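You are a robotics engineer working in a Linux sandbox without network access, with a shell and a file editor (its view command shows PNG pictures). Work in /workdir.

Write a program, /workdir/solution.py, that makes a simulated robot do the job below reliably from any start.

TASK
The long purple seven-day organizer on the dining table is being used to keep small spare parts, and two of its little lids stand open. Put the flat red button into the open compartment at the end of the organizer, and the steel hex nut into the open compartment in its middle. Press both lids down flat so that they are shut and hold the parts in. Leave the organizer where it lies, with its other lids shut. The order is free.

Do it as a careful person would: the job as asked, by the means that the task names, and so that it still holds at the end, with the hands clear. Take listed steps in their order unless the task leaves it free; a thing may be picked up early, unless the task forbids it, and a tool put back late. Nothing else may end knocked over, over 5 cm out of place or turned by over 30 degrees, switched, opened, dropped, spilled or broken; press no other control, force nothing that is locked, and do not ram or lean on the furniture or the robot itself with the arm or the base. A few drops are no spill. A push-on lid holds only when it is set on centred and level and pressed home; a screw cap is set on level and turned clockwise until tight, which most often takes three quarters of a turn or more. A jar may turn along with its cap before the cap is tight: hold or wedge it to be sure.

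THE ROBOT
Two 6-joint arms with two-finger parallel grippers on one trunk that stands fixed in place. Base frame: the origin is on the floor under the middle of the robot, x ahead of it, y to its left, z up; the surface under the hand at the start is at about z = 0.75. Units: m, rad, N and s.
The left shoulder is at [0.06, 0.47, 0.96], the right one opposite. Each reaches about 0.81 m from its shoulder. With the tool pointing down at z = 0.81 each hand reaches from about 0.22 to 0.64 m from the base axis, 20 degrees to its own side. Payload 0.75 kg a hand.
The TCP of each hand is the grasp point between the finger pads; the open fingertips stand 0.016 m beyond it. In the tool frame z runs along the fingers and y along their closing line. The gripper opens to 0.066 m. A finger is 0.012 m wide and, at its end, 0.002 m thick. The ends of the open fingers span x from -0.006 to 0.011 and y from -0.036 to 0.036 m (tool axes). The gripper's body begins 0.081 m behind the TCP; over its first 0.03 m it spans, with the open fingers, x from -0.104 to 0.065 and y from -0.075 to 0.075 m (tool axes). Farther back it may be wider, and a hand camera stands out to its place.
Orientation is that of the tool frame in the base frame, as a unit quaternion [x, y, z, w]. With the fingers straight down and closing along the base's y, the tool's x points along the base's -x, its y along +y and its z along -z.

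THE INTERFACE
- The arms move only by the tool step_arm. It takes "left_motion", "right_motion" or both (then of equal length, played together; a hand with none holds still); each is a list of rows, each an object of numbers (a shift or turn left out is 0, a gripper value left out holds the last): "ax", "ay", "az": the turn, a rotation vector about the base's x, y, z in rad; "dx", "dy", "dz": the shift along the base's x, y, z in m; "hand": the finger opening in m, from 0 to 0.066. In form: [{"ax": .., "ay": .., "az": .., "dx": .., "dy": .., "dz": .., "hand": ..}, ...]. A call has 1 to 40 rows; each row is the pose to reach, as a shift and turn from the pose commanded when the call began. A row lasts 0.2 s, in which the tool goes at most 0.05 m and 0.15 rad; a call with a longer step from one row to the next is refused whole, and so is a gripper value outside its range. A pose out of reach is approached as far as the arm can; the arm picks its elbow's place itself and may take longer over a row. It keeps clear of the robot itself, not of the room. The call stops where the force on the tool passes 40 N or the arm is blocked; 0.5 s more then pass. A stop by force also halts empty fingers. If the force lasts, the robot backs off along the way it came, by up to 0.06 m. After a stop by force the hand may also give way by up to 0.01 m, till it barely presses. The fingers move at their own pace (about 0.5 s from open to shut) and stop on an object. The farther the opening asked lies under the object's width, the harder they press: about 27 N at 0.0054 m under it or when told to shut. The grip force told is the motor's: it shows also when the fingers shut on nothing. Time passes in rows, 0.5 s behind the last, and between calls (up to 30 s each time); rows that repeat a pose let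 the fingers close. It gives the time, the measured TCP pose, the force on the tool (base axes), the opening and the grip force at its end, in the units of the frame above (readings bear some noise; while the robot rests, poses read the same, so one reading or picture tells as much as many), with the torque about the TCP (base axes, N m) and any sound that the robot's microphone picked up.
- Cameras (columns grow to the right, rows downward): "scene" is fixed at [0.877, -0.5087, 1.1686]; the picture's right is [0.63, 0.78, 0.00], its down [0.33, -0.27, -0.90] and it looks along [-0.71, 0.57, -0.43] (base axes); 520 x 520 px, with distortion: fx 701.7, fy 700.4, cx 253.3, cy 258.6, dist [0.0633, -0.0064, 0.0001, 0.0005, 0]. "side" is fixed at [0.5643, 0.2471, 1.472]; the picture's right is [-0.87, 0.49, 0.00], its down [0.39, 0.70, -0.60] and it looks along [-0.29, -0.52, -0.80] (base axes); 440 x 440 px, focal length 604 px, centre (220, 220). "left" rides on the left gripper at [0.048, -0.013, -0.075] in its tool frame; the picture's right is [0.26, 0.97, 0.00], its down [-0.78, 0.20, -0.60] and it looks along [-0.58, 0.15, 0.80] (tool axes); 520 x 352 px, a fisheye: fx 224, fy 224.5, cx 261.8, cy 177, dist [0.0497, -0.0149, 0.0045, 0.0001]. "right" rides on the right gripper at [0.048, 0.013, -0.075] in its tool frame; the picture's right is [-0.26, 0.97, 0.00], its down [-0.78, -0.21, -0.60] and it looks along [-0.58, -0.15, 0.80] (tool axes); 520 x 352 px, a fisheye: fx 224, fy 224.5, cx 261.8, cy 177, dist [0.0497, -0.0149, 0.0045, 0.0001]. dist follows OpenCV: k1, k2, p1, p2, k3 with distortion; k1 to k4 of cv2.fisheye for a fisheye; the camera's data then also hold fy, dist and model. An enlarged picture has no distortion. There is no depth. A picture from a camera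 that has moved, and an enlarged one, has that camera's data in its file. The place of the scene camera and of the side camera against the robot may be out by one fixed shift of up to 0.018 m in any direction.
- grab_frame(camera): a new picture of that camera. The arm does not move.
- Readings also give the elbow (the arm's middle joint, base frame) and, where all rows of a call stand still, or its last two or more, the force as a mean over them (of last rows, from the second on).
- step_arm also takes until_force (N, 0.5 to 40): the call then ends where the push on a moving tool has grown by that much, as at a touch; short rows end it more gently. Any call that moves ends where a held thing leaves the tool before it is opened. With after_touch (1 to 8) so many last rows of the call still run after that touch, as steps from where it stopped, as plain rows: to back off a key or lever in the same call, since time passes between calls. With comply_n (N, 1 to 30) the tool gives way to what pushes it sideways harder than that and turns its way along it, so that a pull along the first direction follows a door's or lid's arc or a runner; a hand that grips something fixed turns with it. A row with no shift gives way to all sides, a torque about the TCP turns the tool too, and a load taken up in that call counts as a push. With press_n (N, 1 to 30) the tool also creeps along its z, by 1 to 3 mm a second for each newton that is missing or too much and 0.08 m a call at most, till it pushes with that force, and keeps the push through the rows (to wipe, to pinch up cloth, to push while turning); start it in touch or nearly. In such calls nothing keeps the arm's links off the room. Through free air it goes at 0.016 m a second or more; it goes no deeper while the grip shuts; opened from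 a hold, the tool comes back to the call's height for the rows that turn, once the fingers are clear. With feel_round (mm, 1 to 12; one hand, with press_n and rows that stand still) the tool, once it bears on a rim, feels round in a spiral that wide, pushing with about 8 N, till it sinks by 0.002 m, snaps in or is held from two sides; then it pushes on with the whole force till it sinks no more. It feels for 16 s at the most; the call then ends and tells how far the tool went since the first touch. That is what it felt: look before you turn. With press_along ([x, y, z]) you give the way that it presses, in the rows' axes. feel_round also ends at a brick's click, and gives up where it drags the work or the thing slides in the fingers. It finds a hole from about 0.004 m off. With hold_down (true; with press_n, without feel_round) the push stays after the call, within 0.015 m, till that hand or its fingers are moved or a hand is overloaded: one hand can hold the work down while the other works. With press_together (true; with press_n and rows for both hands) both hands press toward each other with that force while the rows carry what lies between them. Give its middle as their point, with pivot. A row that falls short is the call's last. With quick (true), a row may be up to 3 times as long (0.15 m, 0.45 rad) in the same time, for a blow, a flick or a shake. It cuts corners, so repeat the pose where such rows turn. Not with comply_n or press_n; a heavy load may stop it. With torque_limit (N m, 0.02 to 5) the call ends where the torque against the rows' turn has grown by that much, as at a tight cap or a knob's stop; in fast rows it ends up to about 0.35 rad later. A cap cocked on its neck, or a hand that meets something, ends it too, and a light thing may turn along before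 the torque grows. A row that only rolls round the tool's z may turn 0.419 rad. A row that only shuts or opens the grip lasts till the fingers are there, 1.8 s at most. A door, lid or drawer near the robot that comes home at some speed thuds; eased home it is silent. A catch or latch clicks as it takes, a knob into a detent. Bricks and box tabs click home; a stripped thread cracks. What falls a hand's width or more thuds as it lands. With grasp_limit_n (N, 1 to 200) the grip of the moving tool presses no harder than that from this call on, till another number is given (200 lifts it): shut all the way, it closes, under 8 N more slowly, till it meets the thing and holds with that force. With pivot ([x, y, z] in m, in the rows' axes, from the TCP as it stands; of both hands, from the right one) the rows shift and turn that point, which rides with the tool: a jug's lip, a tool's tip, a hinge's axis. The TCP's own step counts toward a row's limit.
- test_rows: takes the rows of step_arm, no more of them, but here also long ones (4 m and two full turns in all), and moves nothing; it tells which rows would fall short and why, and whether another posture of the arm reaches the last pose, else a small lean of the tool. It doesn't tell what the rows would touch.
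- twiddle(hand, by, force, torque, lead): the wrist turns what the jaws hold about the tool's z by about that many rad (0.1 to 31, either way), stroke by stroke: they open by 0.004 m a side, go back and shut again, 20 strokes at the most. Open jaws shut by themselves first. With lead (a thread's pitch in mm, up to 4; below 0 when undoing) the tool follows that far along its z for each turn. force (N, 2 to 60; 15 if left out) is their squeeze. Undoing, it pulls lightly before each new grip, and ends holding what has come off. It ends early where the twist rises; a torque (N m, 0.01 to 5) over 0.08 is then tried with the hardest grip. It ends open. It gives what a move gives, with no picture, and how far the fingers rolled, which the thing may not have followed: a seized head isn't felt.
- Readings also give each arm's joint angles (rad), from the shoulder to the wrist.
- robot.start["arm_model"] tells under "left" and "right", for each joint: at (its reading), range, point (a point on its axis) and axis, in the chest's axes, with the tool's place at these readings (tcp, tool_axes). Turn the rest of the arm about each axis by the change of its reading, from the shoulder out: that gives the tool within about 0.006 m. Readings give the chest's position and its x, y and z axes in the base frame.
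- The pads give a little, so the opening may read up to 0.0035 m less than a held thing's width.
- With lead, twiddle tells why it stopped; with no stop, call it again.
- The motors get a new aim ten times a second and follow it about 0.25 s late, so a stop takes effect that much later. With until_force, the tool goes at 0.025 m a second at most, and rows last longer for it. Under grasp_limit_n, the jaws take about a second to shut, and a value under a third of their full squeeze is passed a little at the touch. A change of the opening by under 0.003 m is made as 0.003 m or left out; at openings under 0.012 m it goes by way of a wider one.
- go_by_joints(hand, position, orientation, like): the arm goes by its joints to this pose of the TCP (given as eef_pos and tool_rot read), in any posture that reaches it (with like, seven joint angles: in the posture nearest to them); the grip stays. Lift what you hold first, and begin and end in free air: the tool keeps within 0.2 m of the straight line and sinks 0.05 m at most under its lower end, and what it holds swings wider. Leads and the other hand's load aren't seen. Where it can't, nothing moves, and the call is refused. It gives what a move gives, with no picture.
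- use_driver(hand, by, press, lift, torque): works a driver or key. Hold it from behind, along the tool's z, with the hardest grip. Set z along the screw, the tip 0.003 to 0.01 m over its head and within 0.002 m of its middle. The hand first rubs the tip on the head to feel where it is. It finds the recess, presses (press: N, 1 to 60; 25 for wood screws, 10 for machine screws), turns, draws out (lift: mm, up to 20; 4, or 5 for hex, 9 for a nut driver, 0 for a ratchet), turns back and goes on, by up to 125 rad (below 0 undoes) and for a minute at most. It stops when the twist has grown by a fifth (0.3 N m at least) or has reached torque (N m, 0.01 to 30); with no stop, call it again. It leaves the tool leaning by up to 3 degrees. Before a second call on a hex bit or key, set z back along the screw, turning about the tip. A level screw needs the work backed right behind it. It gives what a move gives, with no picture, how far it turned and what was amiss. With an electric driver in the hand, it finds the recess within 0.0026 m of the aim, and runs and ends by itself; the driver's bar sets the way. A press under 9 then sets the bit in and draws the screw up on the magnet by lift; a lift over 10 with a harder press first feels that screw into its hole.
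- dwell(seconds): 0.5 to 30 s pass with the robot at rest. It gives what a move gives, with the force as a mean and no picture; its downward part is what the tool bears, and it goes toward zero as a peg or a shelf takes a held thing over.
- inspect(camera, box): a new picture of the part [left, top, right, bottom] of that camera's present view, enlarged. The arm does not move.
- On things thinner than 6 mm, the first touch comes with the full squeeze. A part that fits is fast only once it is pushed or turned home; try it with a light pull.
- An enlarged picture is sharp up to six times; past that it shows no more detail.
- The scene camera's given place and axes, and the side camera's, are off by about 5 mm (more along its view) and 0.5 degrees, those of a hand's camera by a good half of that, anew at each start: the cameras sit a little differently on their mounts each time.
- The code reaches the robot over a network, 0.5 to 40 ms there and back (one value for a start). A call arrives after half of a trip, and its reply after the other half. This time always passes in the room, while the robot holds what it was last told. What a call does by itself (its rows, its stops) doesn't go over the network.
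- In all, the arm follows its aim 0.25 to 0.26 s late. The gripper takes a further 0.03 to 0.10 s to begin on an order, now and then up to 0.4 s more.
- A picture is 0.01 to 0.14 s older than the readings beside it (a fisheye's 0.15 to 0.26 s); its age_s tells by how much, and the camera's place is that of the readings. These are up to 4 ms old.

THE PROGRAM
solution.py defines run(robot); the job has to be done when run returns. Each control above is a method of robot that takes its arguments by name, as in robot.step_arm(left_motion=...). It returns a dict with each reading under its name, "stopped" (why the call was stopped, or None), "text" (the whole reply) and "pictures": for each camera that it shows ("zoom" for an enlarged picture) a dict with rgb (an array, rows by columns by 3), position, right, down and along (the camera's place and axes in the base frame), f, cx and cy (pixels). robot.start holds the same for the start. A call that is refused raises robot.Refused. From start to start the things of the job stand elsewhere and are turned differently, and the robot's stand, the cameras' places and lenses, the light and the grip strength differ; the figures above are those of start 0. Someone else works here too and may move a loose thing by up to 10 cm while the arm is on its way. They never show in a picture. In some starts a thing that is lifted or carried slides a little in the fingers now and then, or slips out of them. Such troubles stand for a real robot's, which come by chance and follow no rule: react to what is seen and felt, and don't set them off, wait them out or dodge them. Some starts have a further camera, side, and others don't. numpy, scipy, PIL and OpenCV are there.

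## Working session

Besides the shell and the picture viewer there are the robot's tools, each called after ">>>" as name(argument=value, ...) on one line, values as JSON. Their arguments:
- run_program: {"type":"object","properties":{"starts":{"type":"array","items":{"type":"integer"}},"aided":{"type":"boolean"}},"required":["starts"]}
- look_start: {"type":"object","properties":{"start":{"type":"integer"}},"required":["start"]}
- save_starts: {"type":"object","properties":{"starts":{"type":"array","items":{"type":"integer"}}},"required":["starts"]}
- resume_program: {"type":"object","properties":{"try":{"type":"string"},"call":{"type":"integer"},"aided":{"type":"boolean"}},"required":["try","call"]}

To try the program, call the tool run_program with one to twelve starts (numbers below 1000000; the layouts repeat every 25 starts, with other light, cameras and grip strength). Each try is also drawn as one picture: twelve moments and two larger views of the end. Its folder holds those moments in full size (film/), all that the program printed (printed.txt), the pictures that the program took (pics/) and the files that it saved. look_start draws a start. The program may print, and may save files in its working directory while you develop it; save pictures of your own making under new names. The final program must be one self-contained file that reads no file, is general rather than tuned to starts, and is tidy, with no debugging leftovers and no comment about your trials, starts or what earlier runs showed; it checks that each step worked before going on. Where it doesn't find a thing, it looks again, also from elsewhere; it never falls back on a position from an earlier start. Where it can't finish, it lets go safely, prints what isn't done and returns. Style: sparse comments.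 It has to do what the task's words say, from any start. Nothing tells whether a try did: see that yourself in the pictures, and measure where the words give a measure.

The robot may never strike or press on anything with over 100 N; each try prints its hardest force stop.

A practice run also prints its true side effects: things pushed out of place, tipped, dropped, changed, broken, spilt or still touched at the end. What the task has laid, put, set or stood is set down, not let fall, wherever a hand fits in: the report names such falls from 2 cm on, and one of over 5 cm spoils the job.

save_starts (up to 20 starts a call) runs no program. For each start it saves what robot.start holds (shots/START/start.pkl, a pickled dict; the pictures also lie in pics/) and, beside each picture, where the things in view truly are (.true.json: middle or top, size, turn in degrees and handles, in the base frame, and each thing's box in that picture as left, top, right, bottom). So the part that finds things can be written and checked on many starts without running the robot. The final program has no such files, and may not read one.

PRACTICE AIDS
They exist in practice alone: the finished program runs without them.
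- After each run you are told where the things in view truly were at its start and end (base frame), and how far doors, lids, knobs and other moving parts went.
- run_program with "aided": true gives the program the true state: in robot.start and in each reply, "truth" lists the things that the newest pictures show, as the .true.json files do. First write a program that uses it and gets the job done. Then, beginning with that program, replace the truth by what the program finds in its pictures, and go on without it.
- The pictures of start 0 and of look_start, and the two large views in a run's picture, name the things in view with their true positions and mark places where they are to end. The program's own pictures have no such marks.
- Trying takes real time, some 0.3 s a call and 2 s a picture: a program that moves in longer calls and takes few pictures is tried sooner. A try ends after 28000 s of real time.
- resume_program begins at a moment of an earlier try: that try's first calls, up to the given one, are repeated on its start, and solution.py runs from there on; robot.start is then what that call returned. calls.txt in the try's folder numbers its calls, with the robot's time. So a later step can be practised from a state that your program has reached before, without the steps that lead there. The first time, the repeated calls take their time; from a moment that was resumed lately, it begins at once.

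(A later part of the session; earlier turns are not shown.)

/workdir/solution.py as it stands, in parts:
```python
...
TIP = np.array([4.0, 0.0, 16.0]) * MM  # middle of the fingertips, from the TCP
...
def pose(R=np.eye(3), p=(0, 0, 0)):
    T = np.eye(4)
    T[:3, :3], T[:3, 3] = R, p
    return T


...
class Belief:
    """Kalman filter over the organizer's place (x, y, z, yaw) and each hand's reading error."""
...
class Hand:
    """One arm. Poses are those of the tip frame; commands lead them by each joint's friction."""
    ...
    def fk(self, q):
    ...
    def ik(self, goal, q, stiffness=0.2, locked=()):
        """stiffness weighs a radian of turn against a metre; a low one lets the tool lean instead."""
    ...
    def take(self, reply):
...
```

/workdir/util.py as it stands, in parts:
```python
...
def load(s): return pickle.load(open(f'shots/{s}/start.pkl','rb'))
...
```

```bash
cd /workdir && cat > an7.py <<'E'
import pickle,numpy as np,solution as S,sys
from solution import *
np.set_printoptions(precision=3,suppress=True,linewidth=200)
class R0: pass
for f in ('003_start1','003_start8'):
  L=pickle.load(open(f'runs/{f}/log.pkl','rb'))
  r=R0(); r.start=L[0]['r']
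  for side in ('left','right'):
    h=Hand(r,side,Belief()); A=[];B=[]
    for e in L[1:]:
        if e.get('side')==side and 'p' in e and side+'_contact_force' in e['r']:
            h.take(e['r']); Rm=np.array(e['R']); cmd=pose(Rm,np.array(e['p'])+Rm@TIP)
            lag=h.ik(cmd,h.q)-h.q
            T,J=h.fk(h.q); F=np.array(e['r'][side+'_contact_force']); M=np.array(e['r'][side+'_moment'])
            M=M+np.cross(-T[:3,:3]@TIP,F)
            A.append(lag);B.append(-J.T@np.r_[F,M])
    A=np.array(A);B=np.array(B)
    if len(A)>5:
        print(f,side,len(A))
        for j in range(6):
            k=np.polyfit(A[:,j],B[:,j],1); print('  ',j,k,np.corrcoef(A[:,j],B[:,j])[0,1].round(2),A[:,j].std(),B[:,j].std())
E
python3 an7.py | cut -c1-900
```

```text
003_start1 left 29
   0 [14.679 -0.041] 0.18 0.004127940574078951 0.33677406470149446
   1 [-10.167  -0.741] -0.1 0.023906733212465867 2.3980626253367
   2 [19.138 -0.567] 0.1 0.024522278925748715 4.615586796064932
   3 [ 1.438 -0.023] 0.12 0.010020332676380844 0.11730125587211791
   4 [-45.034  -1.055] -0.24 0.0200534014471253 3.822803351861916
   5 [1.335 0.016] 0.25 0.007528097642576192 0.04002181431258976
003_start1 right 28
   0 [41.031  0.042] 0.4 0.004070389025573044 0.4218632700158261
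   1 [62.119 -0.177] 0.43 0.014591979117818189 2.08928990126495
   2 [463.006  -1.382] 0.81 0.006806577606851424 3.88744003553928
   3 [3.12  0.009] 0.19 0.00825926285722107 0.13218736515892618
   4 [-59.813  -1.545] -0.12 0.004254623723523397 2.140697088467154
   5 [ 0.642 -0.017] 0.13 0.009067236816887175 0.044642265893769156
003_start8 left 29
   0 [24.587  0.107] 0.24 0.0031861016729927594 0.33030088209581415
   1 [ 6.467 -0.888] 0.05 0.01878375370741246 2.492075716150737
   2 [263.873   0.11 ] 0.65 0.012261996370086667 4.989502076761157
   3 [ 4.893 -0.008] 0.41 0.008678323794345676 0.1031555939452011
   4 [-234.616   -3.655] -0.51 0.007354009680765178 3.4001482366503355
   5 [0.529 0.006] 0.1 0.0070113801387038455 0.03750763271573652
003_start8 right 28
   0 [59.443 -0.009] 0.37 0.0027391014272825707 0.44211342566725853
   1 [49.569 -0.469] 0.37 0.01769222151562821 2.340224683637864
   2 [358.982  -0.205] 0.83 0.009705236020555232 4.176130043865599
   3 [4.688 0.024] 0.28 0.006909097763127442 0.1166819788487597
   4 [-153.287   -2.474] -0.43 0.0067327302480725175 2.4055937756969272
   5 [-2.021  0.018] -0.25 0.006328704103720048 0.05175294952771395
```

```bash
cd /workdir && python3 - <<'E'
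import pickle
L=pickle.load(open('runs/003_start1/log.pkl','rb'))
es=[e for e in L if 'p' in e and 'left_contact_force' in e['r']]
print(list(es[5]['r'])); print(es[5]['r']['text'])
import collections,re
c=collections.Counter(re.sub(r'[-\d.]+','#',l) for f in ('003_start1','003_start8','004_start0') for e in pickle.load(open(f'runs/{f}/log.pkl','rb')) if isinstance(e,dict) and 'r' in e for l in e['r'].get('text','').split('\n'))
for k,v in c.most_common(): print(v,k[:200])
E
```

```text
['stopped', 'text', 't', 'left_eef_pos', 'left_tool_rot', 'left_contact_force', 'left_mean force', 'left_moment', 'left_gripper_width', 'left_finger_force', 'left_joint angles', 'left_elbow', 'right_eef_pos', 'right_tool_rot', 'right_contact_force', 'right_mean force', 'right_moment', 'right_gripper_width', 'right_finger_force', 'right_joint angles', 'right_elbow', "right joints allow a turn about the tool's z of", 'chest position', 'chest axes', 'truth', 'pictures']
t: 10.6
left_eef_pos: [0.2992, 0.3485, 0.9987]
left_tool_rot: [0.0, 1.0, 0.001, -0.008]
left_contact_force: [8.5, -5.4, 0.4]
left_mean force: [7.55, -4.66, 0.71]
left_moment: [0.19, 0.25, -0.01]
left_gripper_width: 0.0661
left_finger_force: 0.1
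left_joint angles: [0.466, -0.265, 0.0, 2.059, 0.005, 1.363, 0.463]
left_elbow: [0.041, 0.4802, 1.2649]
right_eef_pos: [0.3867, -0.2066, 0.82]
right_tool_rot: [0.0, 1.0, -0.001, 0.002]
right_contact_force: [3.4, 5.2, 4.2]
right_mean force: [2.35, 3.33, 5.41]
right_moment: [-0.26, 0.34, -0.1]
right_gripper_width: 0.036
right_finger_force: 0.0
right_joint angles: [0.679, 0.447, 0.0, 1.789, -0.003, 0.904, 0.681]
right_elbow: [0.2031, -0.3549, 1.2051]
right joints allow a turn about the tool's z of: [2.269, -3.665]
chest position: [-0.0002, -0.0002, 0.96]
chest axes: [[1.0, 0.0, 0.0], [0.0, 1.0, 0.0], [0.0, 0.0, 1.0]]
135 t: #
135 left_eef_pos: [#, #, #]
135 left_tool_rot: [#, #, #, #]
135 left_contact_force: [#, #, #]
135 left_moment: [#, #, #]
135 left_gripper_width: #
135 left_finger_force: #
135 left_joint angles: [#, #, #, #, #, #, #]
135 left_elbow: [#, #, #]
135 right_eef_pos: [#, #, #]
135 right_tool_rot: [#, #, #, #]
135 right_contact_force: [#, #, #]
135 right_moment: [#, #, #]
135 right_gripper_width: #
135 right_finger_force: #
135 right_joint angles: [#, #, #, #, #, #, #]
135 right_elbow: [#, #, #]
135 chest position: [#, #, #]
135 chest axes: [[#, #, #], [#, #, #], [#, #, #]]
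132 left_mean force: [#, #, #]
132 right_mean force: [#, #, #]
102 # times; it has an f, cx and cy of its own
66 left joints allow a turn about the tool's z of: [#, #]
66 right joints allow a turn about the tool's z of: [#, #]
40 taken
```

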